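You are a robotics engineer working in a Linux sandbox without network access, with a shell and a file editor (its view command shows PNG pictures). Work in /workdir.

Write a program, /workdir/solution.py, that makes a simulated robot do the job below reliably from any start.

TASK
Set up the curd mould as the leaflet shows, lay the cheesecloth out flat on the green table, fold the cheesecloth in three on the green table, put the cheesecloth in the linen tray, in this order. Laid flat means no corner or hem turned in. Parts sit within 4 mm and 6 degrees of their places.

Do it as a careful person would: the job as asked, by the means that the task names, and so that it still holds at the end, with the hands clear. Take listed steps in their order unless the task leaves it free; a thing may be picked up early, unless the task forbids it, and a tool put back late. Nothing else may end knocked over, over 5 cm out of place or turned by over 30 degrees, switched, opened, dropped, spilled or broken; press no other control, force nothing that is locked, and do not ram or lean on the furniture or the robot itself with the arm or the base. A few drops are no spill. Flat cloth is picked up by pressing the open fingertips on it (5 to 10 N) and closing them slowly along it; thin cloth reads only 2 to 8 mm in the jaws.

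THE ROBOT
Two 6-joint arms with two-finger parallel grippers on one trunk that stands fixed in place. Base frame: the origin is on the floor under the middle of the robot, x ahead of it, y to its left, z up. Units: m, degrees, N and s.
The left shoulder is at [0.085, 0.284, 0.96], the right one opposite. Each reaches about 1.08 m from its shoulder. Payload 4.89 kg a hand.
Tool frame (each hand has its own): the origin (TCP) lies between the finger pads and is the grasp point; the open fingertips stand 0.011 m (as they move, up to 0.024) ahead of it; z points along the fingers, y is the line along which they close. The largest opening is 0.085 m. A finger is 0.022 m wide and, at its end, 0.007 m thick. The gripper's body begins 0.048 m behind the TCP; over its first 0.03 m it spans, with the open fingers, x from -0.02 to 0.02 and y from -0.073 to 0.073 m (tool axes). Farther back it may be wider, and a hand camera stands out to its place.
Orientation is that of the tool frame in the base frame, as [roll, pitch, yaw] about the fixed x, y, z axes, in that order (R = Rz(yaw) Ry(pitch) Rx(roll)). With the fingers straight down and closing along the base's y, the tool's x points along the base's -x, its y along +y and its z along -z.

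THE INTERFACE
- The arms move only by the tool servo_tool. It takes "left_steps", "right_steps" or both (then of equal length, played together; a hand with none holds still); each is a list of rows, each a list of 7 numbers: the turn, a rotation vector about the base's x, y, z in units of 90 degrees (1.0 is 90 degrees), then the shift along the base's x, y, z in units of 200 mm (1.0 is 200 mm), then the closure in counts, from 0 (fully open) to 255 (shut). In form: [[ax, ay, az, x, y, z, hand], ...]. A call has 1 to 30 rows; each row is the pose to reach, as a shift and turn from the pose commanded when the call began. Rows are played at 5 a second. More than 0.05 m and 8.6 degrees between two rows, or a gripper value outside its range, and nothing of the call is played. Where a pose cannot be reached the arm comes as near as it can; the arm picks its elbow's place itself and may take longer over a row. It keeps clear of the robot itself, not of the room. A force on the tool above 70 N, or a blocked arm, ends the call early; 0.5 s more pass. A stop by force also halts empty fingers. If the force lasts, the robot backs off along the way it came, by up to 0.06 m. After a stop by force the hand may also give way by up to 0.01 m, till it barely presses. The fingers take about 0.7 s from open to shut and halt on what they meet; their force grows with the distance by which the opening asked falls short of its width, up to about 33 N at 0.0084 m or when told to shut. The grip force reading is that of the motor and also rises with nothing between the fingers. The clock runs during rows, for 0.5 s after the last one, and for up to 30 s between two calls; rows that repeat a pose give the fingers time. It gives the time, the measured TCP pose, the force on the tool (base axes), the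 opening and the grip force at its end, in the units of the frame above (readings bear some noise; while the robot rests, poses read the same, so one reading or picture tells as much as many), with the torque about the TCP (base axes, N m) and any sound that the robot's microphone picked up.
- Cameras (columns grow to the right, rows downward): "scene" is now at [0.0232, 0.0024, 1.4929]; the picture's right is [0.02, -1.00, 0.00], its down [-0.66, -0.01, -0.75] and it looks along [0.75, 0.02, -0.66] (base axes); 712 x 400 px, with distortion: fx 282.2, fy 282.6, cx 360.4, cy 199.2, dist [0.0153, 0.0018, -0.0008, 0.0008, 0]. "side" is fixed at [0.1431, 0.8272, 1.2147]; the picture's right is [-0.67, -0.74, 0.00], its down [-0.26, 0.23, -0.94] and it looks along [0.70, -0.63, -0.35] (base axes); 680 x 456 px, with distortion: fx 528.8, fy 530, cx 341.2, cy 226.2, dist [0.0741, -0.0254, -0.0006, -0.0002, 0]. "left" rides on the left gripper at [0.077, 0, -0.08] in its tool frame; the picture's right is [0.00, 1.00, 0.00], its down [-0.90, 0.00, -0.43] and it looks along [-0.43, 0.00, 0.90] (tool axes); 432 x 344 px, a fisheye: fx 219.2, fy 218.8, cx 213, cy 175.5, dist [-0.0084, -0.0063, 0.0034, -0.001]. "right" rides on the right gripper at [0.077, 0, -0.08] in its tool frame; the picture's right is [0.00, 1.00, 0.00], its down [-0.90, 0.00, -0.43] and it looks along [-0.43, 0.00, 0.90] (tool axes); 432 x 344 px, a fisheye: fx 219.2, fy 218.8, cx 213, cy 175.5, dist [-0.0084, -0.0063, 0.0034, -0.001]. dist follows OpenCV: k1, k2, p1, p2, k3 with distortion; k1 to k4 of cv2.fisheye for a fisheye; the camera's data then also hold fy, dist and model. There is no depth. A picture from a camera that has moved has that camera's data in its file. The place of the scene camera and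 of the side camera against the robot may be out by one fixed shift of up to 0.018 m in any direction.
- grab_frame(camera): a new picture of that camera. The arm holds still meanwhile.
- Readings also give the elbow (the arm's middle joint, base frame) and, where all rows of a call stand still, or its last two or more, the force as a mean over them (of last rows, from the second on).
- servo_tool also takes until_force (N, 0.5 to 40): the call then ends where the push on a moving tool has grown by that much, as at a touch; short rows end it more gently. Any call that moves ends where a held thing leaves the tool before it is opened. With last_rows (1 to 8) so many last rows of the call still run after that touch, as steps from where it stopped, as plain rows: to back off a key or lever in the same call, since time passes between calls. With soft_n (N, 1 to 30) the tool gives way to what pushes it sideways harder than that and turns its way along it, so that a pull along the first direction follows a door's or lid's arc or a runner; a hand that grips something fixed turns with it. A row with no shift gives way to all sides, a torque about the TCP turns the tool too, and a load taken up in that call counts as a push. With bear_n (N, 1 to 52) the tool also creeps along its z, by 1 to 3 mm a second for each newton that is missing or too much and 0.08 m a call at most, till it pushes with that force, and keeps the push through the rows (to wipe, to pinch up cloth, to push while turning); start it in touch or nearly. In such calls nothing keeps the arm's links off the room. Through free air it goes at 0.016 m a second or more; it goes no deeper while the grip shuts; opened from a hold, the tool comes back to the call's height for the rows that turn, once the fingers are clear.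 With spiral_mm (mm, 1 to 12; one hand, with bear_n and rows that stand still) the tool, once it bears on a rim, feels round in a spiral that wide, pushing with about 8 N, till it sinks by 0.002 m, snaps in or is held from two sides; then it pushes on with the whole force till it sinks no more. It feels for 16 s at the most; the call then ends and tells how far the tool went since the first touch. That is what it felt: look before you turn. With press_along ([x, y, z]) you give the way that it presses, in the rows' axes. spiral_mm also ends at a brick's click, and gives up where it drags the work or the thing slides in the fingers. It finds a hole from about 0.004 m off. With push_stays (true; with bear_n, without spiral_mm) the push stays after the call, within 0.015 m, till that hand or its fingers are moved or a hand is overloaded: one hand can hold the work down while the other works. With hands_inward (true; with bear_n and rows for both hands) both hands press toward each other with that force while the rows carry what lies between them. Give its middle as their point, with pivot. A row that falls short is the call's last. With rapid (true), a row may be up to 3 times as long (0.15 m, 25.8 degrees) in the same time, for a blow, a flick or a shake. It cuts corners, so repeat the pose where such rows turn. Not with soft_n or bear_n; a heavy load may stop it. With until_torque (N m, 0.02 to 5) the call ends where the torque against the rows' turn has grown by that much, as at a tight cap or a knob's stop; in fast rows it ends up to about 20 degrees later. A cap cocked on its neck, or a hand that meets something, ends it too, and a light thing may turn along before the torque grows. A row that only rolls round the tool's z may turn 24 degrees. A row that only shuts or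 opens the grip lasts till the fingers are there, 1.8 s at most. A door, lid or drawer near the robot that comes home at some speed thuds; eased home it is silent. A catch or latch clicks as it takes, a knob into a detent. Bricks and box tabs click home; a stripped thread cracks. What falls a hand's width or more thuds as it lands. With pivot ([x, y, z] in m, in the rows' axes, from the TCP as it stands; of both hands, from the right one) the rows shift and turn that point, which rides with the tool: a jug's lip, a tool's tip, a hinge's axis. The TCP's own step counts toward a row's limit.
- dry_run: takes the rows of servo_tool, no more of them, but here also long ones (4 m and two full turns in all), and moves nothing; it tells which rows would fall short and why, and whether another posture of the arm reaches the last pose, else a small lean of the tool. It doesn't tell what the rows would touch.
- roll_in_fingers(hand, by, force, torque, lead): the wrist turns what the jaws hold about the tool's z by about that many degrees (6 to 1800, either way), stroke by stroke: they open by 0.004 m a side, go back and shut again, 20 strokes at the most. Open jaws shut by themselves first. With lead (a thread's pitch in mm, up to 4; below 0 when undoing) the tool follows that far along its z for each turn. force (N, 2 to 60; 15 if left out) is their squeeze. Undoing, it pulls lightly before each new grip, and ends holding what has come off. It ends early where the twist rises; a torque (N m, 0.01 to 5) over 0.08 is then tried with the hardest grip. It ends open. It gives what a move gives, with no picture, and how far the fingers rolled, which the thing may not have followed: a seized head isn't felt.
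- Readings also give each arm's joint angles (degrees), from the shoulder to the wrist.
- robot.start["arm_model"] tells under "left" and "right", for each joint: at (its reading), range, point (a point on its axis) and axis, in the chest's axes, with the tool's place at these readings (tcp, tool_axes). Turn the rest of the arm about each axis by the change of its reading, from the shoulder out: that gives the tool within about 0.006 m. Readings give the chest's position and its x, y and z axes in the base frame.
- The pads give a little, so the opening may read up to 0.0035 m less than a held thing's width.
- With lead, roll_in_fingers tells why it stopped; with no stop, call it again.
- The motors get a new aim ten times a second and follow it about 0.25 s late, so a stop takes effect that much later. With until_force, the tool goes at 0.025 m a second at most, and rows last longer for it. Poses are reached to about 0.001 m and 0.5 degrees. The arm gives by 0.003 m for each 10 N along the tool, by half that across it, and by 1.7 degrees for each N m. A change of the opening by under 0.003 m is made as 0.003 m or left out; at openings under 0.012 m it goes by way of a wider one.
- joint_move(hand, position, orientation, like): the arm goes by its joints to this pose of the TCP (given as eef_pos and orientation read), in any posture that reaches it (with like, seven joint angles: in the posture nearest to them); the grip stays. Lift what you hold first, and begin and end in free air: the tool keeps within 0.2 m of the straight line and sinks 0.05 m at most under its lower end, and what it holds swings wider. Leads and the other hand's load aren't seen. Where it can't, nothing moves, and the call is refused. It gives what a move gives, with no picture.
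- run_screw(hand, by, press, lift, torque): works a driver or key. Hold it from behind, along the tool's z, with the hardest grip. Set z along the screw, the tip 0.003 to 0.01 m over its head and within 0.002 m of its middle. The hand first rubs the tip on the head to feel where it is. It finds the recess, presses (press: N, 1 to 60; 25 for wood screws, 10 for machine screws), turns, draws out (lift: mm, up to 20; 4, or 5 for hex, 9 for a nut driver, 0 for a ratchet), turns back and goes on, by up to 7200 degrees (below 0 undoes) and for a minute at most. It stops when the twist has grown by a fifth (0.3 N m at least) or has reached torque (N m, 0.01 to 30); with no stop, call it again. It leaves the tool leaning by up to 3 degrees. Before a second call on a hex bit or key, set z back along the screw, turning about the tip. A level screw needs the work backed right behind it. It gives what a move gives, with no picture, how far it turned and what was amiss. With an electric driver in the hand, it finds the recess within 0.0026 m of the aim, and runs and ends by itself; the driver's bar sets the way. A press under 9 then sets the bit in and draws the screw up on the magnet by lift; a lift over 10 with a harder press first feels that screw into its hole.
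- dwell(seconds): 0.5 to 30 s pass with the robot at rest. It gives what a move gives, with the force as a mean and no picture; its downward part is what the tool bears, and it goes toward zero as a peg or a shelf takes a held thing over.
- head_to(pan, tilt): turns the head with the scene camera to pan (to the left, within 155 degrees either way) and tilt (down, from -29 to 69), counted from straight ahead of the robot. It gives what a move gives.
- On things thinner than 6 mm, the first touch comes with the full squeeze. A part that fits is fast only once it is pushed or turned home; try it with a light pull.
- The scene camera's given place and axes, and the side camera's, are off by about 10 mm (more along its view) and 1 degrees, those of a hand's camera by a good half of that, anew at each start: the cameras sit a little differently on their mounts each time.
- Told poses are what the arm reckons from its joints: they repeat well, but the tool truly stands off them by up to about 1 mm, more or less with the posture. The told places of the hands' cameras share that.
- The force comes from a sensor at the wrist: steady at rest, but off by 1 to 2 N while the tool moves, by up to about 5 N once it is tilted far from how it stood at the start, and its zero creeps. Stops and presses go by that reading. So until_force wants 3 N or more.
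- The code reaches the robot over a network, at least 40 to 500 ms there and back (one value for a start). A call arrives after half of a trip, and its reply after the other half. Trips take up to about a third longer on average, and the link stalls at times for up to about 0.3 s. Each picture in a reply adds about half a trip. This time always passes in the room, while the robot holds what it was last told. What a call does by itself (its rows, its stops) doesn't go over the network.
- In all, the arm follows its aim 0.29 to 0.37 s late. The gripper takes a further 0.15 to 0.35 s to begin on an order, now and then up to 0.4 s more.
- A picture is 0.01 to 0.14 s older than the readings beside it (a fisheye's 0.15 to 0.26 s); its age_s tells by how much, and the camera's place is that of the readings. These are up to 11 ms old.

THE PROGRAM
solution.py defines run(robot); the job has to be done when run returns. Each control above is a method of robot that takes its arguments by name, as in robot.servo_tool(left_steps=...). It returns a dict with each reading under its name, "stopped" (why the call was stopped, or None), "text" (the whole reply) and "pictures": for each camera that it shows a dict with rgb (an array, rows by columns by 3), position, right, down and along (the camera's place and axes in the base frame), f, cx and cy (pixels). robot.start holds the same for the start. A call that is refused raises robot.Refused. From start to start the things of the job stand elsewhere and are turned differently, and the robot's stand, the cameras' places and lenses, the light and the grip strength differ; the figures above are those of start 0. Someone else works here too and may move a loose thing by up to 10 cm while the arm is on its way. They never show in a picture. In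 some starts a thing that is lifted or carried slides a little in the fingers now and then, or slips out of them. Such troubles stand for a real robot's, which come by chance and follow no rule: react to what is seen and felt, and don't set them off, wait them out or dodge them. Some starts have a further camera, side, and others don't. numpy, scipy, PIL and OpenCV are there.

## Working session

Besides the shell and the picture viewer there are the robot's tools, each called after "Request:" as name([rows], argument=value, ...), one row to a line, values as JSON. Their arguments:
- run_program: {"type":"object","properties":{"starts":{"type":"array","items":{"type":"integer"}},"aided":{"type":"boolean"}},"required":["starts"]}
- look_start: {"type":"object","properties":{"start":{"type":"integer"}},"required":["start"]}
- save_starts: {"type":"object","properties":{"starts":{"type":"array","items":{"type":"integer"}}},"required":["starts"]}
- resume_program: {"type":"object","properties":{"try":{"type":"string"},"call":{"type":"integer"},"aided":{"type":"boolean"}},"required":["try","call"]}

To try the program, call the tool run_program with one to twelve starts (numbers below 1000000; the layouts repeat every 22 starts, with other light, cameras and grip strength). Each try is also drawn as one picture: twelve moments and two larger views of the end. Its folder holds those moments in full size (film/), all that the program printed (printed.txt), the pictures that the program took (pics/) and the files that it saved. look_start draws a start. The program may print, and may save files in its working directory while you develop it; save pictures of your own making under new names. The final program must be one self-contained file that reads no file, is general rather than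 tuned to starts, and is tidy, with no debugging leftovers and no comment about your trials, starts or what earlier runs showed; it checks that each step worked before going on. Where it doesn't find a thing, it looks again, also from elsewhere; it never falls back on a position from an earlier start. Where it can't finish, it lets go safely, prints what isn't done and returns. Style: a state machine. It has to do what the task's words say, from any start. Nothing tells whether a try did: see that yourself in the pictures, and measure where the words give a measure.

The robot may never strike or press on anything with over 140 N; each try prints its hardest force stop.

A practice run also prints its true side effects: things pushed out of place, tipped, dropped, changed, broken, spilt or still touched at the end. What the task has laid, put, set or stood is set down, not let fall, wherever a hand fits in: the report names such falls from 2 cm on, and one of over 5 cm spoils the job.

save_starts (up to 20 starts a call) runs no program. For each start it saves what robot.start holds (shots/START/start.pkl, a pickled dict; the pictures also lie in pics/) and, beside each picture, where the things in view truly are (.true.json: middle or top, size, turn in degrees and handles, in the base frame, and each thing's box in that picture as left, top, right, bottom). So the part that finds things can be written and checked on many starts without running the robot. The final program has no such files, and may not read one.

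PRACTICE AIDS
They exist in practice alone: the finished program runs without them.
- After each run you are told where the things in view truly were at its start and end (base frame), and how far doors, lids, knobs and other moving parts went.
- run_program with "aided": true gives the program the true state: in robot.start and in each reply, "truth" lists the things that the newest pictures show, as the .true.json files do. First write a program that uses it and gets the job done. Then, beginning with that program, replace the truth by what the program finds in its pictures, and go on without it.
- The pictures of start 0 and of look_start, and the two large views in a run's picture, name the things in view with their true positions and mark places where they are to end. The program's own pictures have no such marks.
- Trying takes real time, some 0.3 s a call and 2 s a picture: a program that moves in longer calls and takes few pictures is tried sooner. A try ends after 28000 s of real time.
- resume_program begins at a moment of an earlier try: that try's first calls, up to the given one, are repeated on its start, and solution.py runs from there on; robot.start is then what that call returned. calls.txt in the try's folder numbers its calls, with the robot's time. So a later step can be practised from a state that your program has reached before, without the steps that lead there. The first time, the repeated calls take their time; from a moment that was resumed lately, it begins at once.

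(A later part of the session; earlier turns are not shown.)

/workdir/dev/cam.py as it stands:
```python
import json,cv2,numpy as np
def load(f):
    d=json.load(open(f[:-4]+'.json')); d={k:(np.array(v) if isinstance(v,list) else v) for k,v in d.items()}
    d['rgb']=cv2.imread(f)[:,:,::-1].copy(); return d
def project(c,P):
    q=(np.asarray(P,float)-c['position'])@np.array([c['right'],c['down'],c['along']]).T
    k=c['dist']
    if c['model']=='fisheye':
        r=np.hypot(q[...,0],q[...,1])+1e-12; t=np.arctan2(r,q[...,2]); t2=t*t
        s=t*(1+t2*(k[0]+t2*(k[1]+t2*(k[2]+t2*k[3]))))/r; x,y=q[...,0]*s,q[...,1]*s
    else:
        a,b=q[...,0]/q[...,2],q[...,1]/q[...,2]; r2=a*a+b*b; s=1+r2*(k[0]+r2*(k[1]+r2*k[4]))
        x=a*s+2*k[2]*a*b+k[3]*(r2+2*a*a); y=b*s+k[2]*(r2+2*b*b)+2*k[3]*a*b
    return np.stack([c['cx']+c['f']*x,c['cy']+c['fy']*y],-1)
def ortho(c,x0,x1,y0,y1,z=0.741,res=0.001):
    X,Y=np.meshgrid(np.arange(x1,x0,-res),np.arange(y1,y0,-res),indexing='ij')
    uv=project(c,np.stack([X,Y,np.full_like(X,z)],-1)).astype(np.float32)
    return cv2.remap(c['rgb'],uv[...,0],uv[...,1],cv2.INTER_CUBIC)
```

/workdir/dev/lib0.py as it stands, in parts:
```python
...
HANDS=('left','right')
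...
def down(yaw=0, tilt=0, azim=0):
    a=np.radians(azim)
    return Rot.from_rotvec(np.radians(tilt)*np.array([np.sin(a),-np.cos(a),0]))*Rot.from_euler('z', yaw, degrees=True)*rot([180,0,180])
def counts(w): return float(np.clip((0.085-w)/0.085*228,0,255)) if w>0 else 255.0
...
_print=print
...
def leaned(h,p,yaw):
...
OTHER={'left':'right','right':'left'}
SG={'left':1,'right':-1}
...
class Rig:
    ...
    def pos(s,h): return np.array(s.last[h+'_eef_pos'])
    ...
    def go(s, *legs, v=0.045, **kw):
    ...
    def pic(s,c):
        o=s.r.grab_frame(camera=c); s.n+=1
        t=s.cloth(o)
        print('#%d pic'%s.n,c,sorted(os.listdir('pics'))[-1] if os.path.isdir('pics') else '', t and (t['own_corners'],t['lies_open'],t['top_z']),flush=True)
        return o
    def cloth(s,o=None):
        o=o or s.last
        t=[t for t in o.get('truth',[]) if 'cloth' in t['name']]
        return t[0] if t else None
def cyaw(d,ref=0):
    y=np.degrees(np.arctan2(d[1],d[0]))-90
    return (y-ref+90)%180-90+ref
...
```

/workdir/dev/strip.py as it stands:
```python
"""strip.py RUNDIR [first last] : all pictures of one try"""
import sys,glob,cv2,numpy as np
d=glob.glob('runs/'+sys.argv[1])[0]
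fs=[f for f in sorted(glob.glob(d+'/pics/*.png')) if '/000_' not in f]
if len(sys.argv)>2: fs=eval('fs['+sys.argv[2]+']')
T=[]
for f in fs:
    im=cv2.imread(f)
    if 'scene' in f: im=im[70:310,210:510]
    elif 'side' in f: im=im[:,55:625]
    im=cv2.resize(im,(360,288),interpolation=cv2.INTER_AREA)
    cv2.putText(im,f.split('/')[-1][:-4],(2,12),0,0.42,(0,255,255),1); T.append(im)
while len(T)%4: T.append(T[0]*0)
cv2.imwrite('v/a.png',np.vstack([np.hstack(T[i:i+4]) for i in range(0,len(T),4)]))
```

```bash
cd /workdir; cut -c1-230 runs/011_start0/log.txt; python dev/strip.py '011_start0' '-13:'; tail -1 runs/011_start0/calls.txt
```

```text
#1 pic scene 082_scene.png ([[0.91, 0.152, 0.741], [0.918, -0.148, 0.741], [0.602, -0.154, 0.741], [0.612, 0.163, 0.744]], 0.98, 0.754)
#2 play t=103.6 real=59 left [0.6206, 0.1477, 0.8705] F[0.7, -0.9, -0.2] w0.0355 gf0 right [0.6095, -0.1409, 0.8698] F[0.2, 0.3, 0.0] w0.0352 gf0 
#3 play t=106.0 real=64 left [0.619, 0.1484, 0.7664] F[0.0, -0.3, 0.8] w0.0355 gf0 right [0.6095, -0.139, 0.7659] F[0.1, 0.1, 0.6] w0.0352 gf0 
#4 play t=107.3 real=69 left [0.6198, 0.1485, 0.7641] F[-0.2, 0.5, 6.3] w0.0360 gf1 right [0.6103, -0.1389, 0.7637] F[0.0, -0.6, 8.3] w0.0360 gf1 
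#5 play t=110.3 real=81 left [0.6193, 0.1478, 0.7653] F[0.9, -2.4, 6.2] w0.0000 gf21 right [0.6109, -0.1383, 0.7684] F[-0.3, -1.0, 10.4] w0.0080 gf26 
#6 pic left 088_left.png ([[0.906, 0.144, 0.741], [0.885, -0.159, 0.741], [0.606, -0.153, 0.741], [0.605, 0.16, 0.741]], 0.93, 0.758)
#7 pic right 089_right.png ([[0.906, 0.144, 0.741], [0.885, -0.159, 0.741], [0.606, -0.153, 0.741], [0.605, 0.16, 0.741]], 0.93, 0.758)
#8 play t=111.9 real=92 left [0.6391, 0.1495, 0.8148] F[-0.7, -0.4, 0.6] w0.0000 gf21 right [0.6298, -0.1399, 0.8128] F[0.0, 0.1, -0.2] w0.0020 gf6 stopped in row 3 (left hand): the held thing left the tool; the commanded pose is 
#9 pic side 092_side.png ([[0.906, 0.144, 0.741], [0.885, -0.159, 0.741], [0.63, -0.154, 0.785], [0.595, 0.145, 0.741]], 0.91, 0.801)
#10 play t=115.4 real=107 left [0.815, 0.1418, 0.7705] F[0.2, -0.8, 0.6] w0.0000 gf21 right [0.8059, -0.1361, 0.772] F[0.0, 0.2, 0.1] w0.0020 gf6 
#11 pic side 094_side.png ([[0.904, 0.147, 0.741], [0.888, -0.159, 0.741], [0.806, -0.149, 0.744], [0.605, 0.066, 0.741]], 0.69, 0.782)
#12 play t=117.7 real=115 left [0.8151, 0.1419, 0.8313] F[-0.4, -0.1, 0.3] w0.0360 gf0 right [0.8055, -0.1362, 0.8321] F[0.0, 0.0, 0.2] w0.0360 gf0 
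#13 pic side 096_side.png ([[0.904, 0.147, 0.741], [0.888, -0.159, 0.741], [0.799, -0.148, 0.754], [0.605, 0.067, 0.741]], 0.69, 0.782)
#14 play t=119.6 real=119 left [0.9032, 0.1379, 0.8698] F[0.8, -1.2, 0.9] w0.0360 gf0 right [0.9117, -0.1341, 0.8704] F[0.6, 0.4, 0.0] w0.0360 gf0 
#15 play t=121.2 real=122 left [0.9037, 0.1381, 0.7665] F[-0.1, -0.2, 0.6] w0.0360 gf0 right [0.9097, -0.1342, 0.7657] F[0.2, -0.2, 0.2] w0.0360 gf0 
#16 play t=122.5 real=126 left [0.9037, 0.1379, 0.7641] F[-1.1, 0.2, 6.7] w0.0365 gf1 right [0.9097, -0.1345, 0.7643] F[-0.4, -0.3, 7.6] w0.0365 gf2 
#17 play t=125.1 real=137 left [0.9031, 0.1376, 0.7653] F[-0.6, -0.2, 6.2] w0.0000 gf25 right [0.91, -0.1334, 0.7652] F[-1.1, -0.4, 6.3] w0.0000 gf27 
#18 pic left 103_left.png ([[0.912, 0.146, 0.74], [0.907, -0.158, 0.74], [0.807, -0.148, 0.758], [0.612, 0.074, 0.741]], 0.71, 0.78)
#19 pic right 104_right.png ([[0.912, 0.146, 0.74], [0.907, -0.158, 0.74], [0.807, -0.148, 0.758], [0.612, 0.074, 0.741]], 0.71, 0.78)
#20 play t=128.4 real=148 left [0.8093, 0.1423, 0.8435] F[0.3, -0.1, -0.1] w0.0000 gf25 right [0.8158, -0.1362, 0.8426] F[-0.1, 0.1, -0.2] w0.0000 gf27 
#21 pic side 106_side.png ([[0.914, 0.147, 0.741], [0.907, -0.157, 0.741], [0.807, -0.148, 0.758], [0.612, 0.074, 0.741]], 0.71, 0.78)
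#22 play t=130.7 real=153 left [0.7144, 0.1452, 0.7818] F[-3.1, -0.4, 3.9] w0.0000 gf26 right [0.7223, -0.1378, 0.7821] F[0.1, 0.0, 0.2] w0.0000 gf26 stopped in row 6 (left hand): the force on the tool passed its limit at 70 N (th
#23 pic side 108_side.png ([[0.914, 0.147, 0.741], [0.907, -0.157, 0.741], [0.807, -0.148, 0.758], [0.612, 0.074, 0.741]], 0.71, 0.78)
#24 play t=133.0 real=157 left [0.7147, 0.1453, 0.8418] F[-0.4, -0.7, 0.3] w0.0360 gf0 right [0.7222, -0.1378, 0.842] F[-0.4, -0.3, 0.0] w0.0360 gf0 
#25 pic side 111_side.png ([[0.914, 0.147, 0.741], [0.907, -0.157, 0.741], [0.807, -0.148, 0.758], [0.612, 0.074, 0.741]], 0.71, 0.78)
#26 play t=136.4 real=164 left [0.8001, 0.0001, 0.9494] F[0.0, 0.0, 0.4] w0.0853 gf0 right [0.5997, -0.3997, 1.0497] F[0.3, 0.1, -0.3] w0.0853 gf0 
#27 pic left 113_left.png ([[0.914, 0.147, 0.741], [0.907, -0.157, 0.741], [0.807, -0.148, 0.758], [0.612, 0.074, 0.741]], 0.71, 0.78)
#28 pic scene 114_scene.png ([[0.914, 0.147, 0.741], [0.907, -0.157, 0.741], [0.807, -0.148, 0.758], [0.612, 0.074, 0.741]], 0.71, 0.78)
#29 pic side 115_side.png ([[0.914, 0.147, 0.741], [0.907, -0.157, 0.741], [0.807, -0.148, 0.758], [0.612, 0.074, 0.741]], 0.71, 0.78)
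89 137.1 s grab_frame
```

View /workdir/v/a.png

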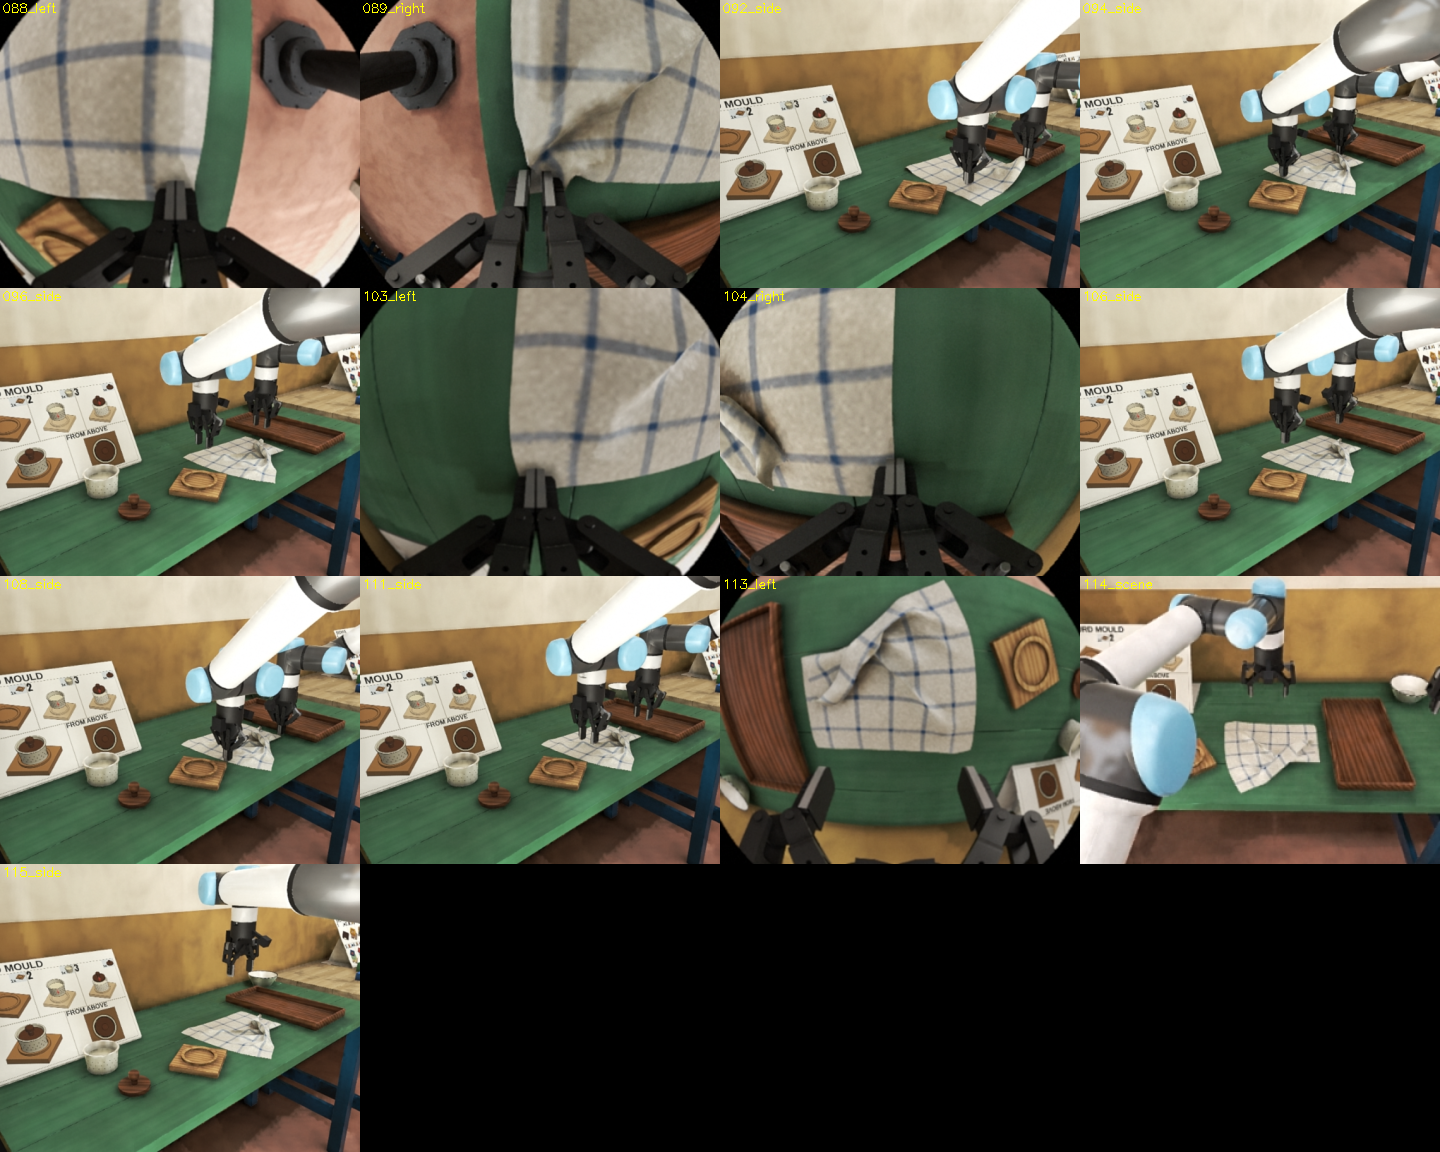

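```bash
cd /workdir; cat > dev/e11.py <<'EOF'
def run(robot):
    b=Rig(robot)
    for rnd,(ks,ko) in enumerate([((3,2),(0,1)),((0,1),(3,2))]):
        oc=np.array(b.cloth(b.pic('left'))['own_corners'])
        A=dict(zip(HANDS,oc[list(ks),:2])); B=dict(zip(HANDS,oc[list(ko),:2]))
        du,dt,ang,w,roll,force,rows=VAR[rnd]
        P={};R={}
        for h in HANDS:
            u=B[h]-A[h]; u/=np.linalg.norm(u); t=A[OTHER[h]]-A[h]; t/=np.linalg.norm(t)
            P[h]=A[h]+du*u+dt*t; d=np.cos(np.radians(ang))*u+np.sin(np.radians(ang))*t
            R[h]=Rot.from_rotvec(np.radians(roll)*np.array([d[1],-d[0],0]))*down(cyaw(d,60*SG[h]))
        def at(z): return {h:(np.r_[P[h]-0.023*R[h].as_matrix()[:2,2],z],R[h]) for h in HANDS}
        b.go({h:(*v,counts(w)) for h,v in at(0.86).items()},at(0.80),{**at(0.767),'v':0.02})
        b.go({**{h:() for h in HANDS},'n':3},bear_n=force,press_along=[0,0,-1])
        b.go({**{h:(None,None,255.) for h in HANDS},'n':rows},bear_n=force,press_along=[0,0,-1])
        b.go({**at(0.80),'v':0.02})
        b.pic('left');o=b.pic('right'); oc=np.array(b.cloth(o)['own_corners'])
        _print(VAR[rnd],[(b.last[h+'_width'],b.last[h+'_grip_force'],np.round(oc[k]-b.pos(h),3).tolist()) for h,k in zip(HANDS,ks)])
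        b.go({**at(0.772),'v':0.02})
        b.go({h:(None,None,counts(0.03)) for h in HANDS},at(0.86))
EOF
(cat dev/lib0.py; echo "VAR=[(0.028,0.016,0,0.03,0,7,6),(0.007,0.016,0,0.03,6,7,6)]"; cat dev/e11.py) > solution.py
```

```text
(no output)
```

Request:
resume_program(try="010_start0", call=60, aided=true)

```text
start 0: the program ran to its end; ended at 131 s after 18 calls; force stops 0; side effects: none; picture: runs/012_start0/film.png
truly, at the start (base frame, m): draining board middle [0.731, 0.243, 0.753], turned 31.0 degrees; white curd mould middle [0.887, 0.454, 0.769], turned -78.0 degrees; wooden follower middle [0.749, 0.444, 0.762], turned -129.0 degrees; cheesecloth middle [0.844, 0.016, 0.759], its own corners [[0.807, -0.012, 0.741], [0.858, -0.083, 0.742], [0.817, 0.095, 0.758], [0.823, 0.095, 0.741]], 19% lying open; green table top [0.875, 0.05, 0.74], turned -90.0 degrees; cheese tray top [0.825, -0.3, 0.746], turned -90.0 degrees; linen tray middle [0.825, -0.3, 0.755], turned -90.0 degrees; leaflet middle [1.064, 0.48, 0.873], turned -90.0 degrees
truly, at the end (base frame, m): draining board middle [0.731, 0.243, 0.753], turned 31.0 degrees; white curd mould middle [0.887, 0.454, 0.769], turned -78.0 degrees; wooden follower middle [0.749, 0.444, 0.762], turned -129.0 degrees; cheesecloth middle [0.757, 0.001, 0.741], its own corners [[0.907, 0.153, 0.741], [0.907, -0.152, 0.741], [0.602, -0.155, 0.741], [0.609, 0.158, 0.742]], 98% lying open; green table top [0.875, 0.05, 0.74], turned -90.0 degrees; cheese tray top [0.825, -0.3, 0.746], turned -90.0 degrees; linen tray middle [0.825, -0.3, 0.755], turned -90.0 degrees; leaflet middle [1.064, 0.48, 0.873], turned -90.0 degrees; enamel bowl middle [1.075, -0.52, 0.767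], turned -90.0 degrees
(0.028, 0.016, 0, 0.03, 0, 7, 6) [(0.0, 26.7, [-0.029, 0.011, -0.055]), (0.0, 0.0, [-0.029, -0.017, -0.056])]
(0.007, 0.016, 0, 0.03, 6, 7, 6) [(0.0, 25.9, [0.005, 0.016, -0.06]), (0.0, 26.0, [0.005, -0.016, -0.06])]
```

```bash
cd /workdir; (cat dev/lib0.py; echo "VAR=[(0.012,0.03,90,0.03,0,7,6),(0.024,0.024,45,0.03,0,7,6)]"; cat dev/e11.py) > solution.py
```

```text
(no output)
```

Request:
resume_program(try="010_start0", call=60, aided=true)

```text
start 0: the program ran to its end; ended at 133 s after 18 calls; force stops 0; side effects: none; picture: runs/013_start0/film.png
truly, at the start (base frame, m): draining board middle [0.731, 0.243, 0.753], turned 31.0 degrees; white curd mould middle [0.887, 0.454, 0.769], turned -78.0 degrees; wooden follower middle [0.749, 0.444, 0.762], turned -129.0 degrees; cheesecloth middle [0.844, 0.016, 0.759], its own corners [[0.807, -0.012, 0.741], [0.858, -0.083, 0.742], [0.817, 0.095, 0.758], [0.823, 0.095, 0.741]], 19% lying open; green table top [0.875, 0.05, 0.74], turned -90.0 degrees; cheese tray top [0.825, -0.3, 0.746], turned -90.0 degrees; linen tray middle [0.825, -0.3, 0.755], turned -90.0 degrees; leaflet middle [1.064, 0.48, 0.873], turned -90.0 degrees
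truly, at the end (base frame, m): draining board middle [0.731, 0.243, 0.753], turned 31.0 degrees; white curd mould middle [0.887, 0.454, 0.769], turned -78.0 degrees; wooden follower middle [0.749, 0.444, 0.762], turned -129.0 degrees; cheesecloth middle [0.773, -0.002, 0.741], its own corners [[0.921, 0.15, 0.746], [0.902, -0.134, 0.741], [0.615, -0.151, 0.741], [0.631, 0.159, 0.741]], 97% lying open; green table top [0.875, 0.05, 0.74], turned -90.0 degrees; cheese tray top [0.825, -0.3, 0.746], turned -90.0 degrees; linen tray middle [0.825, -0.3, 0.755], turned -90.0 degrees; leaflet middle [1.064, 0.48, 0.873], turned -90.0 degrees; enamel bowl middle [1.075, -0.52, 0.767], turned -90.0 degrees
(0.012, 0.03, 90, 0.03, 0, 7, 6) [(0.0, 20.8, [-0.006, 0.029, -0.056]), (0.0, 17.2, [-0.011, -0.024, -0.055])]
(0.024, 0.024, 45, 0.03, 0, 7, 6) [(0.0013, 28.1, [0.026, -0.012, -0.038]), (0.002, 27.6, [0.005, -0.006, -0.048])]
```

```bash
cd /workdir; for r in 012 013; do grep -v pic runs/${r}_start0/log.txt | cut -c1-200; done; python - <<'EOF'
import cv2,glob,numpy as np
rows=[]
for r in('012','013'):
    fs=sorted(glob.glob(f'runs/{r}_start0/pics/*.png'))[-6:]
    rows.append(np.hstack([cv2.imread(fs[i])[60:300,36:396] for i in(1,2,4,5)]))
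cv2.imwrite('v/a.png',np.vstack(rows))
EOF
```

```text
#2 play t=103.5 real=11 left [0.6419, 0.1449, 0.7673] F[-0.2, -0.4, 1.2] w0.0355 gf0 right [0.6307, -0.1376, 0.7671] F[0.4, -0.1, 0.0] w0.0355 gf0 
#3 play t=104.9 real=17 left [0.642, 0.1449, 0.7644] F[-0.6, 0.1, 5.8] w0.0355 gf0 right [0.6308, -0.137, 0.7643] F[-2.0, -0.8, 9.3] w0.0360 gf1 
#4 play t=113.4 real=53 left [0.6424, 0.1446, 0.7652] F[-1.0, -0.1, 5.3] w0.0000 gf27 right [0.6306, -0.1371, 0.7654] F[-1.6, -0.7, 7.2] w0.0000 gf2 
#5 play t=114.5 real=59 left [0.6382, 0.1466, 0.7973] F[-0.5, -0.4, 0.0] w0.0000 gf27 right [0.6307, -0.1383, 0.7969] F[0.0, 0.0, -0.2] w0.0000 gf0 stopped in row 2 (left hand): the held thing left th
#8 play t=116.1 real=65 left [0.6398, 0.1466, 0.7722] F[-0.5, -0.4, 1.0] w0.0000 gf27 right [0.6306, -0.1369, 0.7725] F[0.1, -0.5, 0.2] w0.0000 gf0 
#9 play t=118.0 real=70 left [0.6391, 0.1454, 0.8596] F[-0.1, 0.3, -0.1] w0.0360 gf0 right [0.6303, -0.1384, 0.8593] F[0.2, -0.1, -0.5] w0.0360 gf0 
#11 play t=121.0 real=76 left [0.9023, 0.1356, 0.8594] F[-1.0, -0.1, 0.2] w0.0360 gf0 right [0.902, -0.1364, 0.8598] F[-0.5, 0.2, 0.0] w0.0360 gf0 
#12 play t=122.4 real=79 left [0.9029, 0.136, 0.8523] F[-0.5, -0.4, 1.2] w0.0360 gf0 right [0.9017, -0.1363, 0.8512] F[-0.3, -0.1, -0.2] w0.0360 gf0 
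#13 play t=125.7 real=86 left [0.9024, 0.1362, 0.8361] F[-0.6, -0.1, 1.0] w0.0000 gf26 right [0.9015, -0.1362, 0.8311] F[-0.2, -0.2, 0.0] w0.0000 gf26 
#14 play t=126.9 real=89 left [0.9065, 0.135, 0.8007] F[-0.5, -0.6, 0.0] w0.0000 gf26 right [0.9024, -0.1359, 0.801] F[-0.2, -0.1, 0.3] w0.0000 gf26 
#17 play t=128.5 real=96 left [0.9055, 0.1348, 0.771] F[-1.0, 0.0, 0.8] w0.0000 gf26 right [0.9032, -0.1361, 0.7714] F[-0.3, -0.3, -0.2] w0.0000 gf25 
#18 play t=130.5 real=105 left [0.9051, 0.1356, 0.8487] F[0.0, 0.1, 0.0] w0.0360 gf0 right [0.9027, -0.1356, 0.8605] F[-0.1, -0.3, -1.1] w0.0360 gf0 
#2 play t=102.8 real=10 left [0.6251, 0.1313, 0.7678] F[0.3, -0.7, -0.1] w0.0360 gf0 right [0.6159, -0.1238, 0.7669] F[0.0, -0.3, 0.4] w0.0365 gf0 
#3 play t=104.1 real=16 left [0.6254, 0.131, 0.7643] F[-1.9, 0.9, 10.1] w0.0365 gf1 right [0.6155, -0.1233, 0.7642] F[-2.1, -0.7, 9.2] w0.0365 gf1 
#4 play t=111.5 real=52 left [0.6258, 0.131, 0.7652] F[1.0, -0.7, 7.0] w0.0000 gf21 right [0.6158, -0.1242, 0.7654] F[1.2, -0.2, 6.4] w0.0000 gf17 
#5 play t=112.5 real=58 left [0.6222, 0.133, 0.7974] F[-0.3, -0.6, 0.9] w0.0000 gf21 right [0.6143, -0.1234, 0.7957] F[-0.4, 0.7, -0.3] w0.0000 gf17 stopped in row 2 (left hand): the held thing left t
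#8 play t=114.2 real=65 left [0.6228, 0.1329, 0.7721] F[-0.2, -0.5, 1.0] w0.0000 gf20 right [0.6144, -0.1233, 0.7718] F[-0.1, 0.4, 0.3] w0.0000 gf17 
#9 play t=116.1 real=70 left [0.6231, 0.1328, 0.8602] F[0.2, -0.6, -0.4] w0.0360 gf0 right [0.6151, -0.1249, 0.8601] F[-0.2, 0.0, -0.4] w0.0360 gf0 
#11 play t=121.5 real=82 left [0.8845, 0.1332, 0.7667] F[-0.1, -0.1, 0.4] w0.0360 gf0 right [0.8905, -0.121, 0.7666] F[-0.1, 0.5, 0.3] w0.0360 gf0 
#12 play t=122.9 real=90 left [0.8846, 0.1332, 0.7642] F[-1.3, 0.2, 7.5] w0.0360 gf1 right [0.891, -0.1212, 0.7643] F[-1.5, -0.7, 8.2] w0.0365 gf1 
#13 play t=127.6 real=114 left [0.8843, 0.1311, 0.7653] F[0.7, -4.0, 6.2] w0.0015 gf29 right [0.8909, -0.1194, 0.7654] F[1.3, 3.9, 6.2] w0.0020 gf28 
#14 play t=128.8 real=121 left [0.8845, 0.1346, 0.7955] F[-0.4, -2.0, -0.1] w0.0013 gf28 right [0.8907, -0.1237, 0.7958] F[-0.3, 2.7, -0.3] w0.0020 gf28 
#17 play t=130.4 real=136 left [0.8849, 0.1344, 0.773] F[2.9, -0.2, 1.2] w0.0013 gf28 right [0.8897, -0.1225, 0.7721] F[0.2, 1.4, 0.3] w0.0020 gf28 
#18 play t=133.2 real=148 left [0.8842, 0.1332, 0.859] F[-0.5, 0.0, 0.5] w0.0360 gf0 right [0.8906, -0.1222, 0.8599] F[-0.1, 0.2, 0.3] w0.0360 gf0 
```

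View /workdir/v/a.png

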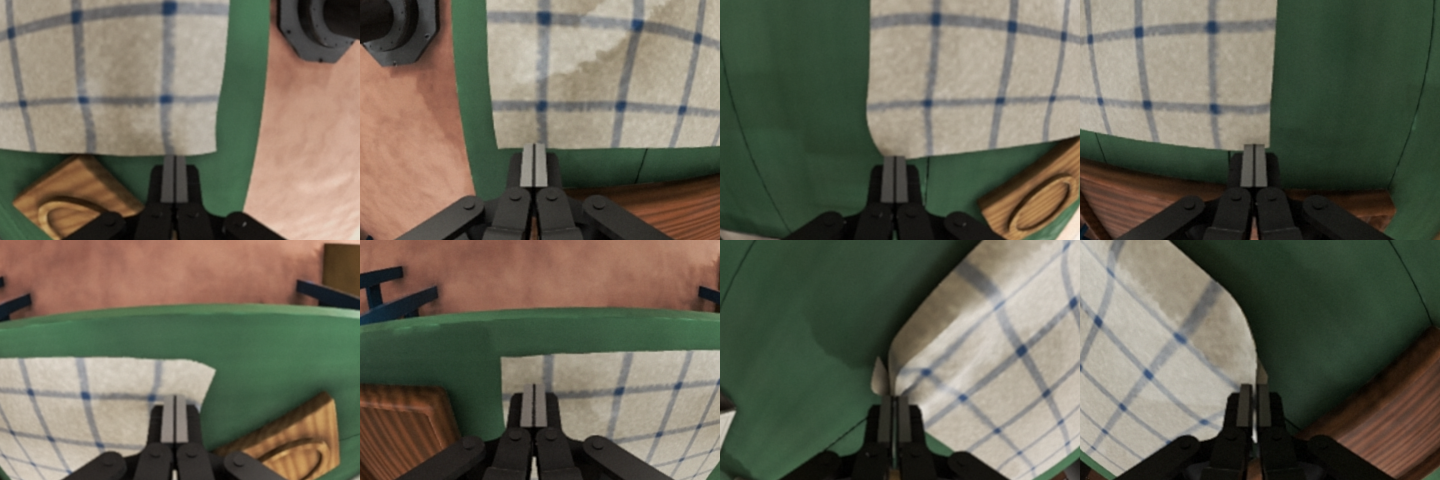

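```bash
cd /workdir; cat > dev/e12.py <<'EOF'
def run(robot):
    b=Rig(robot); L=0.316
    oc=np.array(b.cloth(b.pic('left'))['own_corners'])
    def pose(h,xy,z,yaw):
        p=np.r_[xy,z]; R=leaned(h,p+[0,0,0.03],yaw); return (np.r_[xy-0.023*R.as_matrix()[:2,2],z],R)
    def fold(ks,ko,frac,inset,endturn):
        A=dict(zip(HANDS,oc[list(ks),:2])); B=dict(zip(HANDS,oc[list(ko),:2]))
        P={};u={};Y={};M={}
        for h in HANDS:
            u[h]=(B[h]-A[h])/np.linalg.norm(B[h]-A[h]); t=A[OTHER[h]]-A[h]; t/=np.linalg.norm(t)
            d=(u[h]+t)/np.linalg.norm(u[h]+t)
            P[h]=A[h]+inset*d; Y[h]=cyaw(d,90*SG[h]); M[h]=cyaw(u[h],90*SG[h])
        at=lambda z:{h:pose(h,P[h],z,Y[h]) for h in HANDS}
        b.go({h:(*v,counts(0.03)) for h,v in at(0.86).items()},at(0.80),{**at(0.767),'v':0.02})
        b.go({**{h:() for h in HANDS},'n':3},bear_n=7,press_along=[0,0,-1])
        b.go({**{h:(None,None,255.) for h in HANDS},'n':6},bear_n=7,press_along=[0,0,-1])
        b.pic('left');o=b.pic('right'); c=np.array(b.cloth(o)['own_corners'])
        _print([(b.last[h+'_width'],b.last[h+'_grip_force'],np.round(c[k]-b.pos(h),3).tolist()) for h,k in zip(HANDS,ks)])
        if min(b.last[h+'_width'] for h in HANDS)<0.0009: return False
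        legs=[]; D=frac*L-0.014-0.01
        for a in np.linspace(0,np.pi,15)[1:]:
            s=(1-np.cos(a))/2
            legs.append({h:pose(h,P[h]+u[h]*D*s+[0,-0.006*s*(h=='left')],0.772+0.075*np.sin(a)+0.012*s,Y[h]+(M[h]-Y[h])*endturn*a/np.pi) for h in HANDS})
        b.go(*legs[:7]); b.pic('side'); b.go(*legs[7:]); b.pic('side')
        b.go({h:(None,None,counts(0.025)) for h in HANDS},{h:(b.pos(h)+[0,0,0.06],) for h in HANDS})
        b.pic('side'); return True
    fold((3,2),(0,1),2/3,*VAR[0]) and fold((0,1),(3,2),2/3-0.02,*VAR[1])
    b.go({'right':([0.6,-0.4,1.05],down(),0),'left':([0.80,0,0.95],down(),0)})
    b.pic('left');b.pic('scene');b.pic('side')
EOF
(cat dev/lib0.py; echo "VAR=[(0.012,1),(0.012,1)]"; cat dev/e12.py) > solution.py
```

```text
(no output)
```

Request:
resume_program(try="010_start0", call=60, aided=true)

```text
start 0: the program ran to its end; ended at 116 s after 10 calls; force stops 0; side effects: none; picture: runs/014_start0/film.png
truly, at the start (base frame, m): draining board middle [0.731, 0.243, 0.753], turned 31.0 degrees; white curd mould middle [0.887, 0.454, 0.769], turned -78.0 degrees; wooden follower middle [0.749, 0.444, 0.762], turned -129.0 degrees; cheesecloth middle [0.844, 0.016, 0.759], its own corners [[0.807, -0.012, 0.741], [0.858, -0.083, 0.742], [0.817, 0.095, 0.758], [0.823, 0.095, 0.741]], 19% lying open; green table top [0.875, 0.05, 0.74], turned -90.0 degrees; cheese tray top [0.825, -0.3, 0.746], turned -90.0 degrees; linen tray middle [0.825, -0.3, 0.755], turned -90.0 degrees; leaflet middle [1.064, 0.48, 0.873], turned -90.0 degrees
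truly, at the end (base frame, m): draining board middle [0.731, 0.243, 0.753], turned 31.0 degrees; white curd mould middle [0.887, 0.454, 0.769], turned -78.0 degrees; wooden follower middle [0.749, 0.444, 0.762], turned -129.0 degrees; cheesecloth middle [0.753, 0.006, 0.741], its own corners [[0.906, 0.157, 0.741], [0.906, -0.146, 0.741], [0.598, -0.145, 0.741], [0.612, 0.163, 0.741]], 99% lying open; green table top [0.875, 0.05, 0.74], turned -90.0 degrees; cheese tray top [0.825, -0.3, 0.746], turned -90.0 degrees; linen tray middle [0.825, -0.3, 0.755], turned -90.0 degrees
[(0.0015, 28.9, [-0.001, -0.001, -0.025]), (0.0, 17.9, [-0.003, -0.001, -0.025])]
```

```bash
cd /workdir; cut -c1-230 runs/014_start0/log.txt; python dev/strip.py '014_start0' '-13:'; tail -1 runs/014_start0/calls.txt
```

```text
#1 pic left 083_left.png ([[0.91, 0.152, 0.741], [0.918, -0.148, 0.741], [0.602, -0.154, 0.741], [0.612, 0.163, 0.744]], 0.98, 0.754)
#2 play t=102.8 real=10 left [0.6221, 0.1532, 0.7677] F[0.4, -0.8, 0.3] w0.0360 gf0 right [0.6112, -0.1455, 0.7672] F[-0.3, -0.1, 0.5] w0.0360 gf0 
#3 play t=104.2 real=15 left [0.6227, 0.1526, 0.7641] F[-1.0, -0.3, 7.7] w0.0365 gf1 right [0.6109, -0.1453, 0.7641] F[-0.6, 0.2, 7.4] w0.0365 gf1 
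#4 play t=112.1 real=51 left [0.6232, 0.1519, 0.7653] F[-0.4, -2.3, 6.7] w0.0015 gf29 right [0.6114, -0.1449, 0.7651] F[-1.0, 2.2, 7.6] w0.0000 gf18 
#5 pic left 088_left.png ([[0.906, 0.157, 0.741], [0.906, -0.146, 0.741], [0.608, -0.146, 0.74], [0.622, 0.151, 0.74]], 0.98, 0.757)
#6 pic right 089_right.png ([[0.906, 0.157, 0.741], [0.906, -0.146, 0.741], [0.608, -0.146, 0.74], [0.622, 0.151, 0.74]], 0.98, 0.757)
#7 play t=115.5 real=64 left [0.7992, 0.0012, 0.947] F[-0.1, -0.1, 0.2] w0.0853 gf0 right [0.5994, -0.4005, 1.0479] F[0.5, 0.3, 0.2] w0.0853 gf0 
#8 pic left 091_left.png ([[0.906, 0.157, 0.741], [0.906, -0.146, 0.741], [0.598, -0.145, 0.741], [0.612, 0.163, 0.741]], 0.99, 0.758)
#9 pic scene 092_scene.png ([[0.906, 0.157, 0.741], [0.906, -0.146, 0.741], [0.598, -0.145, 0.741], [0.612, 0.163, 0.741]], 0.99, 0.758)
#10 pic side 093_side.png ([[0.906, 0.157, 0.741], [0.906, -0.146, 0.741], [0.598, -0.145, 0.741], [0.612, 0.163, 0.741]], 0.99, 0.758)
70 116.1 s grab_frame
```

View /workdir/v/a.png

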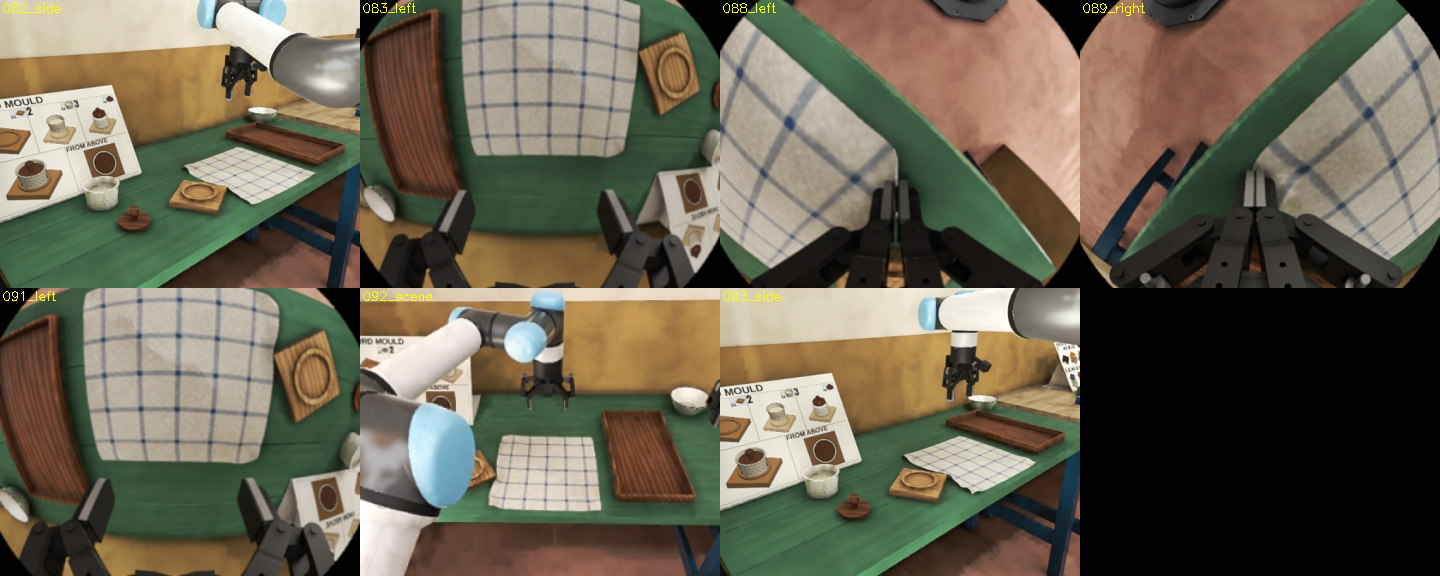

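```bash
cd /workdir; python - <<'EOF'
import sys; sys.path.insert(0,'dev')
from cam import *
import glob
a=ortho(load('runs/009_start0/pics/073_left.png'),0.57,0.93,-0.19,0.17,res=0.0005)
b=ortho(load('runs/011_start0/pics/113_left.png'),0.57,0.93,-0.19,0.17,res=0.0005)
cv2.imwrite('v/a.png',np.hstack([a,b])[:,:,::-1])
EOF
```

```text
(no output)
```

View /workdir/v/a.png

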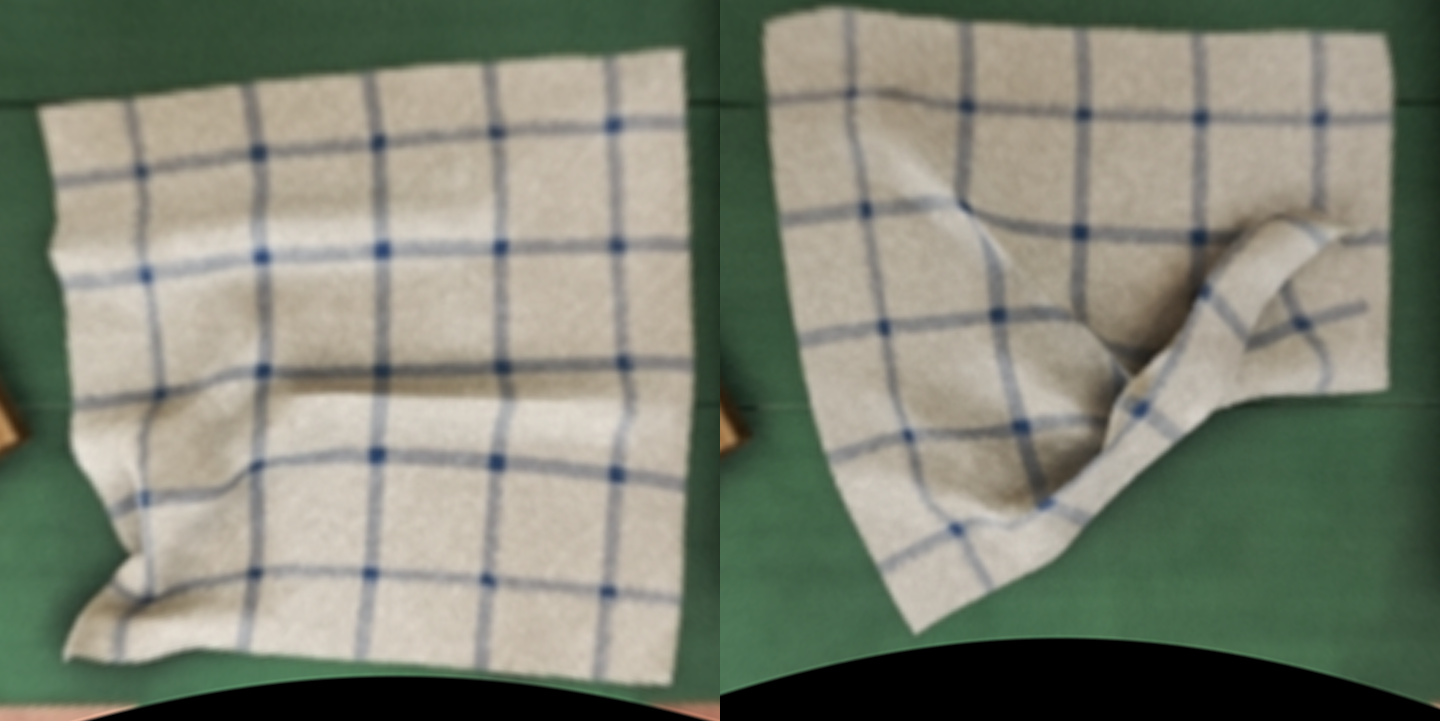

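```bash
cd /workdir; cat > dev/e12.py <<'EOF'
def run(robot):
    b=Rig(robot); L=0.316
    oc=np.array(b.cloth(b.pic('left'))['own_corners'])
    def pose(h,xy,z,yaw):
        p=np.r_[xy,z]; R=leaned(h,p+[0,0,0.03],yaw); return (np.r_[xy-0.023*R.as_matrix()[:2,2],z],R)
    def fold(ks,ko,frac,du,dt,ang,w,endturn,short):
        A=dict(zip(HANDS,oc[list(ks),:2])); B=dict(zip(HANDS,oc[list(ko),:2]))
        P={};u={};Y={};M={}
        for h in HANDS:
            u[h]=(B[h]-A[h])/np.linalg.norm(B[h]-A[h]); t=A[OTHER[h]]-A[h]; t/=np.linalg.norm(t)
            d=np.cos(np.radians(ang))*u[h]+np.sin(np.radians(ang))*t
            P[h]=A[h]+du*u[h]+dt*t; Y[h]=cyaw(d,90*SG[h]); M[h]=cyaw(u[h],90*SG[h])
        at=lambda z:{h:pose(h,P[h],z,Y[h]) for h in HANDS}
        b.go({h:(*v,counts(w)) for h,v in at(0.86).items()},at(0.80),{**at(0.766),'v':0.02})
        b.go({**{h:() for h in HANDS},'n':3},bear_n=7,press_along=[0,0,-1])
        b.go({**{h:(None,None,255.) for h in HANDS},'n':8},bear_n=7,press_along=[0,0,-1])
        b.pic('left');o=b.pic('right'); c=np.array(b.cloth(o)['own_corners'])
        _print([(b.last[h+'_width'],b.last[h+'_grip_force'],np.round(c[k]-b.pos(h),3).tolist()) for h,k in zip(HANDS,ks)])
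        if min(b.last[h+'_width'] for h in HANDS)<0.0009: return False
        legs=[]; D=frac*L-short
        for a in np.linspace(0,np.pi,15)[1:]:
            s=(1-np.cos(a))/2
            legs.append({h:pose(h,P[h]+u[h]*D*s+[0,-0.006*s*(h=='left')],0.772+0.06*np.sin(a)+0.012*s,Y[h]+(M[h]-Y[h])*endturn*a/np.pi) for h in HANDS})
        b.go(*legs[:7]); b.pic('side'); b.go(*legs[7:]); b.pic('side')
        b.go({h:(None,None,counts(0.035)) for h in HANDS},{h:(b.pos(h)+[0,0,0.06],) for h in HANDS})
        b.pic('side'); return True
    fold((3,2),(0,1),2/3,*VAR[0]) and fold((0,1),(3,2),2/3-0.02,*VAR[1])
    b.go({'right':([0.6,-0.4,1.05],down(),0),'left':([0.80,0,0.95],down(),0)})
    b.pic('left');b.pic('scene');b.pic('side')
EOF
(cat dev/lib0.py; echo "VAR=[(0.034,0.018,0,0.06,1,0.09)]*2"; cat dev/e12.py) > solution.py
```

```text
(no output)
```

Request:
resume_program(try="010_start0", call=60, aided=true)

```text
start 0: the program ran to its end; ended at 148 s after 27 calls; force stops 0; side effects: none; picture: runs/015_start0/film.png
truly, at the start (base frame, m): draining board middle [0.731, 0.243, 0.753], turned 31.0 degrees; white curd mould middle [0.887, 0.454, 0.769], turned -78.0 degrees; wooden follower middle [0.749, 0.444, 0.762], turned -129.0 degrees; cheesecloth middle [0.844, 0.016, 0.759], its own corners [[0.807, -0.012, 0.741], [0.858, -0.083, 0.742], [0.817, 0.095, 0.758], [0.823, 0.095, 0.741]], 19% lying open; green table top [0.875, 0.05, 0.74], turned -90.0 degrees; cheese tray top [0.825, -0.3, 0.746], turned -90.0 degrees; linen tray middle [0.825, -0.3, 0.755], turned -90.0 degrees; leaflet middle [1.064, 0.48, 0.873], turned -90.0 degrees
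truly, at the end (base frame, m): draining board middle [0.731, 0.243, 0.753], turned 31.0 degrees; white curd mould middle [0.887, 0.454, 0.769], turned -78.0 degrees; wooden follower middle [0.749, 0.444, 0.762], turned -129.0 degrees; cheesecloth middle [0.781, -0.003, 0.749], its own corners [[0.804, 0.151, 0.746], [0.786, -0.146, 0.758], [0.781, -0.155, 0.743], [0.785, 0.152, 0.744]], 26% lying open; green table top [0.875, 0.05, 0.74], turned -90.0 degrees; cheese tray top [0.825, -0.3, 0.746], turned -90.0 degrees; linen tray middle [0.825, -0.3, 0.755], turned -90.0 degrees
[(0.002, 26.9, [-0.018, 0.019, -0.025]), (0.002, 32.3, [-0.016, -0.02, -0.025])]
[(0.0085, 3.5, [0.004, 0.015, -0.023]), (0.002, 31.5, [0.0, -0.018, -0.023])]
```

```bash
cd /workdir; cut -c1-230 runs/015_start0/log.txt; python dev/strip.py '015_start0' '-13:'; tail -1 runs/015_start0/calls.txt
```

```text
#1 pic left 083_left.png ([[0.91, 0.152, 0.741], [0.918, -0.148, 0.741], [0.602, -0.154, 0.741], [0.612, 0.163, 0.744]], 0.98, 0.754)
#2 play t=103.5 real=9 left [0.6477, 0.1428, 0.7668] F[0.0, 0.0, 1.0] w0.0620 gf0 right [0.6369, -0.1356, 0.7658] F[0.4, -0.1, 0.0] w0.0645 gf0 
#3 play t=105.5 real=16 left [0.6478, 0.1426, 0.7601] F[0.5, -0.6, 2.2] w0.0620 gf0 right [0.6372, -0.1354, 0.7597] F[-0.7, -0.7, 4.5] w0.0628 gf1 
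#4 play t=111.9 real=50 left [0.648, 0.1423, 0.7657] F[1.2, 0.1, 6.4] w0.0020 gf27 right [0.6376, -0.1353, 0.7654] F[1.2, -0.1, 6.5] w0.0020 gf32 
#5 pic left 089_left.png ([[0.893, 0.154, 0.741], [0.895, -0.151, 0.741], [0.622, -0.155, 0.74], [0.63, 0.161, 0.741]], 0.87, 0.76)
#6 pic right 090_right.png ([[0.893, 0.154, 0.741], [0.895, -0.151, 0.741], [0.622, -0.155, 0.74], [0.63, 0.161, 0.741]], 0.87, 0.76)
#7 play t=114.5 real=68 left [0.7052, 0.1391, 0.8346] F[-0.7, -0.3, 0.7] w0.0020 gf26 right [0.6963, -0.134, 0.8346] F[-0.5, 0.2, -0.1] w0.0020 gf32 
#8 pic side 092_side.png ([[0.892, 0.154, 0.741], [0.892, -0.151, 0.741], [0.692, -0.152, 0.792], [0.699, 0.157, 0.792]], 0.67, 0.829)
#9 play t=116.9 real=80 left [0.7663, 0.1328, 0.7832] F[-0.1, -0.7, 0.1] w0.0020 gf27 right [0.7567, -0.1327, 0.7844] F[0.4, -0.3, 0.6] w0.0020 gf32 
#10 pic side 094_side.png ([[0.892, 0.154, 0.741], [0.892, -0.151, 0.741], [0.742, -0.151, 0.748], [0.761, 0.151, 0.742]], 0.57, 0.778)
#11 play t=119.3 real=89 left [0.766, 0.1329, 0.8434] F[-0.5, -0.5, -0.1] w0.0400 gf0 right [0.7567, -0.1335, 0.8441] F[0.1, 0.2, -0.2] w0.0400 gf0 
#12 pic side 097_side.png ([[0.892, 0.154, 0.741], [0.892, -0.151, 0.741], [0.742, -0.156, 0.742], [0.76, 0.153, 0.743]], 0.57, 0.778)
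#13 play t=121.7 real=99 left [0.8768, 0.1356, 0.7667] F[-0.1, -0.2, 1.0] w0.0633 gf0 right [0.8837, -0.1306, 0.7659] F[0.1, -0.1, 0.3] w0.0633 gf0 
#14 play t=123.1 real=106 left [0.8766, 0.1354, 0.7593] F[-0.3, -0.3, 1.5] w0.0633 gf0 right [0.8839, -0.1306, 0.7596] F[0.1, -0.1, 2.9] w0.0633 gf1 
#15 play t=136.7 real=194 left [0.877, 0.1351, 0.7656] F[-1.4, 0.3, 7.6] w0.0085 gf4 right [0.8836, -0.1306, 0.7655] F[-1.1, -0.3, 7.0] w0.0020 gf32 
#16 pic left 102_left.png ([[0.881, 0.15, 0.743], [0.884, -0.149, 0.742], [0.774, -0.159, 0.742], [0.783, 0.154, 0.742]], 0.51, 0.776)
#17 pic right 103_right.png ([[0.881, 0.15, 0.743], [0.884, -0.149, 0.742], [0.774, -0.159, 0.742], [0.783, 0.154, 0.742]], 0.51, 0.776)
#18 play t=139.3 real=216 left [0.8186, 0.1346, 0.8338] F[0.2, -0.1, 1.0] w0.0020 gf21 right [0.8266, -0.1317, 0.8338] F[0.2, 0.1, -0.4] w0.0020 gf32 
#19 pic side 105_side.png ([[0.82, 0.149, 0.808], [0.827, -0.151, 0.81], [0.772, -0.161, 0.742], [0.782, 0.153, 0.742]], 0.34, 0.827)
#20 play t=141.7 real=237 left [0.7627, 0.1334, 0.7844] F[-0.5, -0.8, 1.1] w0.0020 gf21 right [0.7695, -0.1327, 0.7839] F[-0.2, 0.2, 0.6] w0.0020 gf31 
#21 pic side 107_side.png ([[0.764, 0.147, 0.758], [0.77, -0.151, 0.76], [0.784, -0.154, 0.743], [0.783, 0.151, 0.746]], 0.24, 0.783)
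#22 play t=143.9 real=258 left [0.7624, 0.1337, 0.8441] F[-0.3, -0.4, 0.1] w0.0400 gf0 right [0.7693, -0.1329, 0.8434] F[-0.4, 0.3, 0.0] w0.0400 gf0 
#23 pic side 110_side.png ([[0.804, 0.151, 0.746], [0.785, -0.146, 0.757], [0.781, -0.155, 0.743], [0.785, 0.152, 0.744]], 0.26, 0.78)
#24 play t=147.3 real=273 left [0.8, 0.0002, 0.9502] F[-0.9, -0.3, 0.4] w0.0853 gf0 right [0.5998, -0.4004, 1.0503] F[0.4, -0.4, -0.2] w0.0853 gf0 
#25 pic left 112_left.png ([[0.804, 0.151, 0.746], [0.786, -0.146, 0.758], [0.781, -0.155, 0.743], [0.785, 0.152, 0.744]], 0.26, 0.78)
#26 pic scene 113_scene.png ([[0.804, 0.151, 0.746], [0.786, -0.146, 0.758], [0.781, -0.155, 0.743], [0.785, 0.152, 0.744]], 0.26, 0.78)
#27 pic side 114_side.png ([[0.804, 0.151, 0.746], [0.786, -0.146, 0.758], [0.781, -0.155, 0.743], [0.785, 0.152, 0.744]], 0.26, 0.78)
87 147.9 s grab_frame
```

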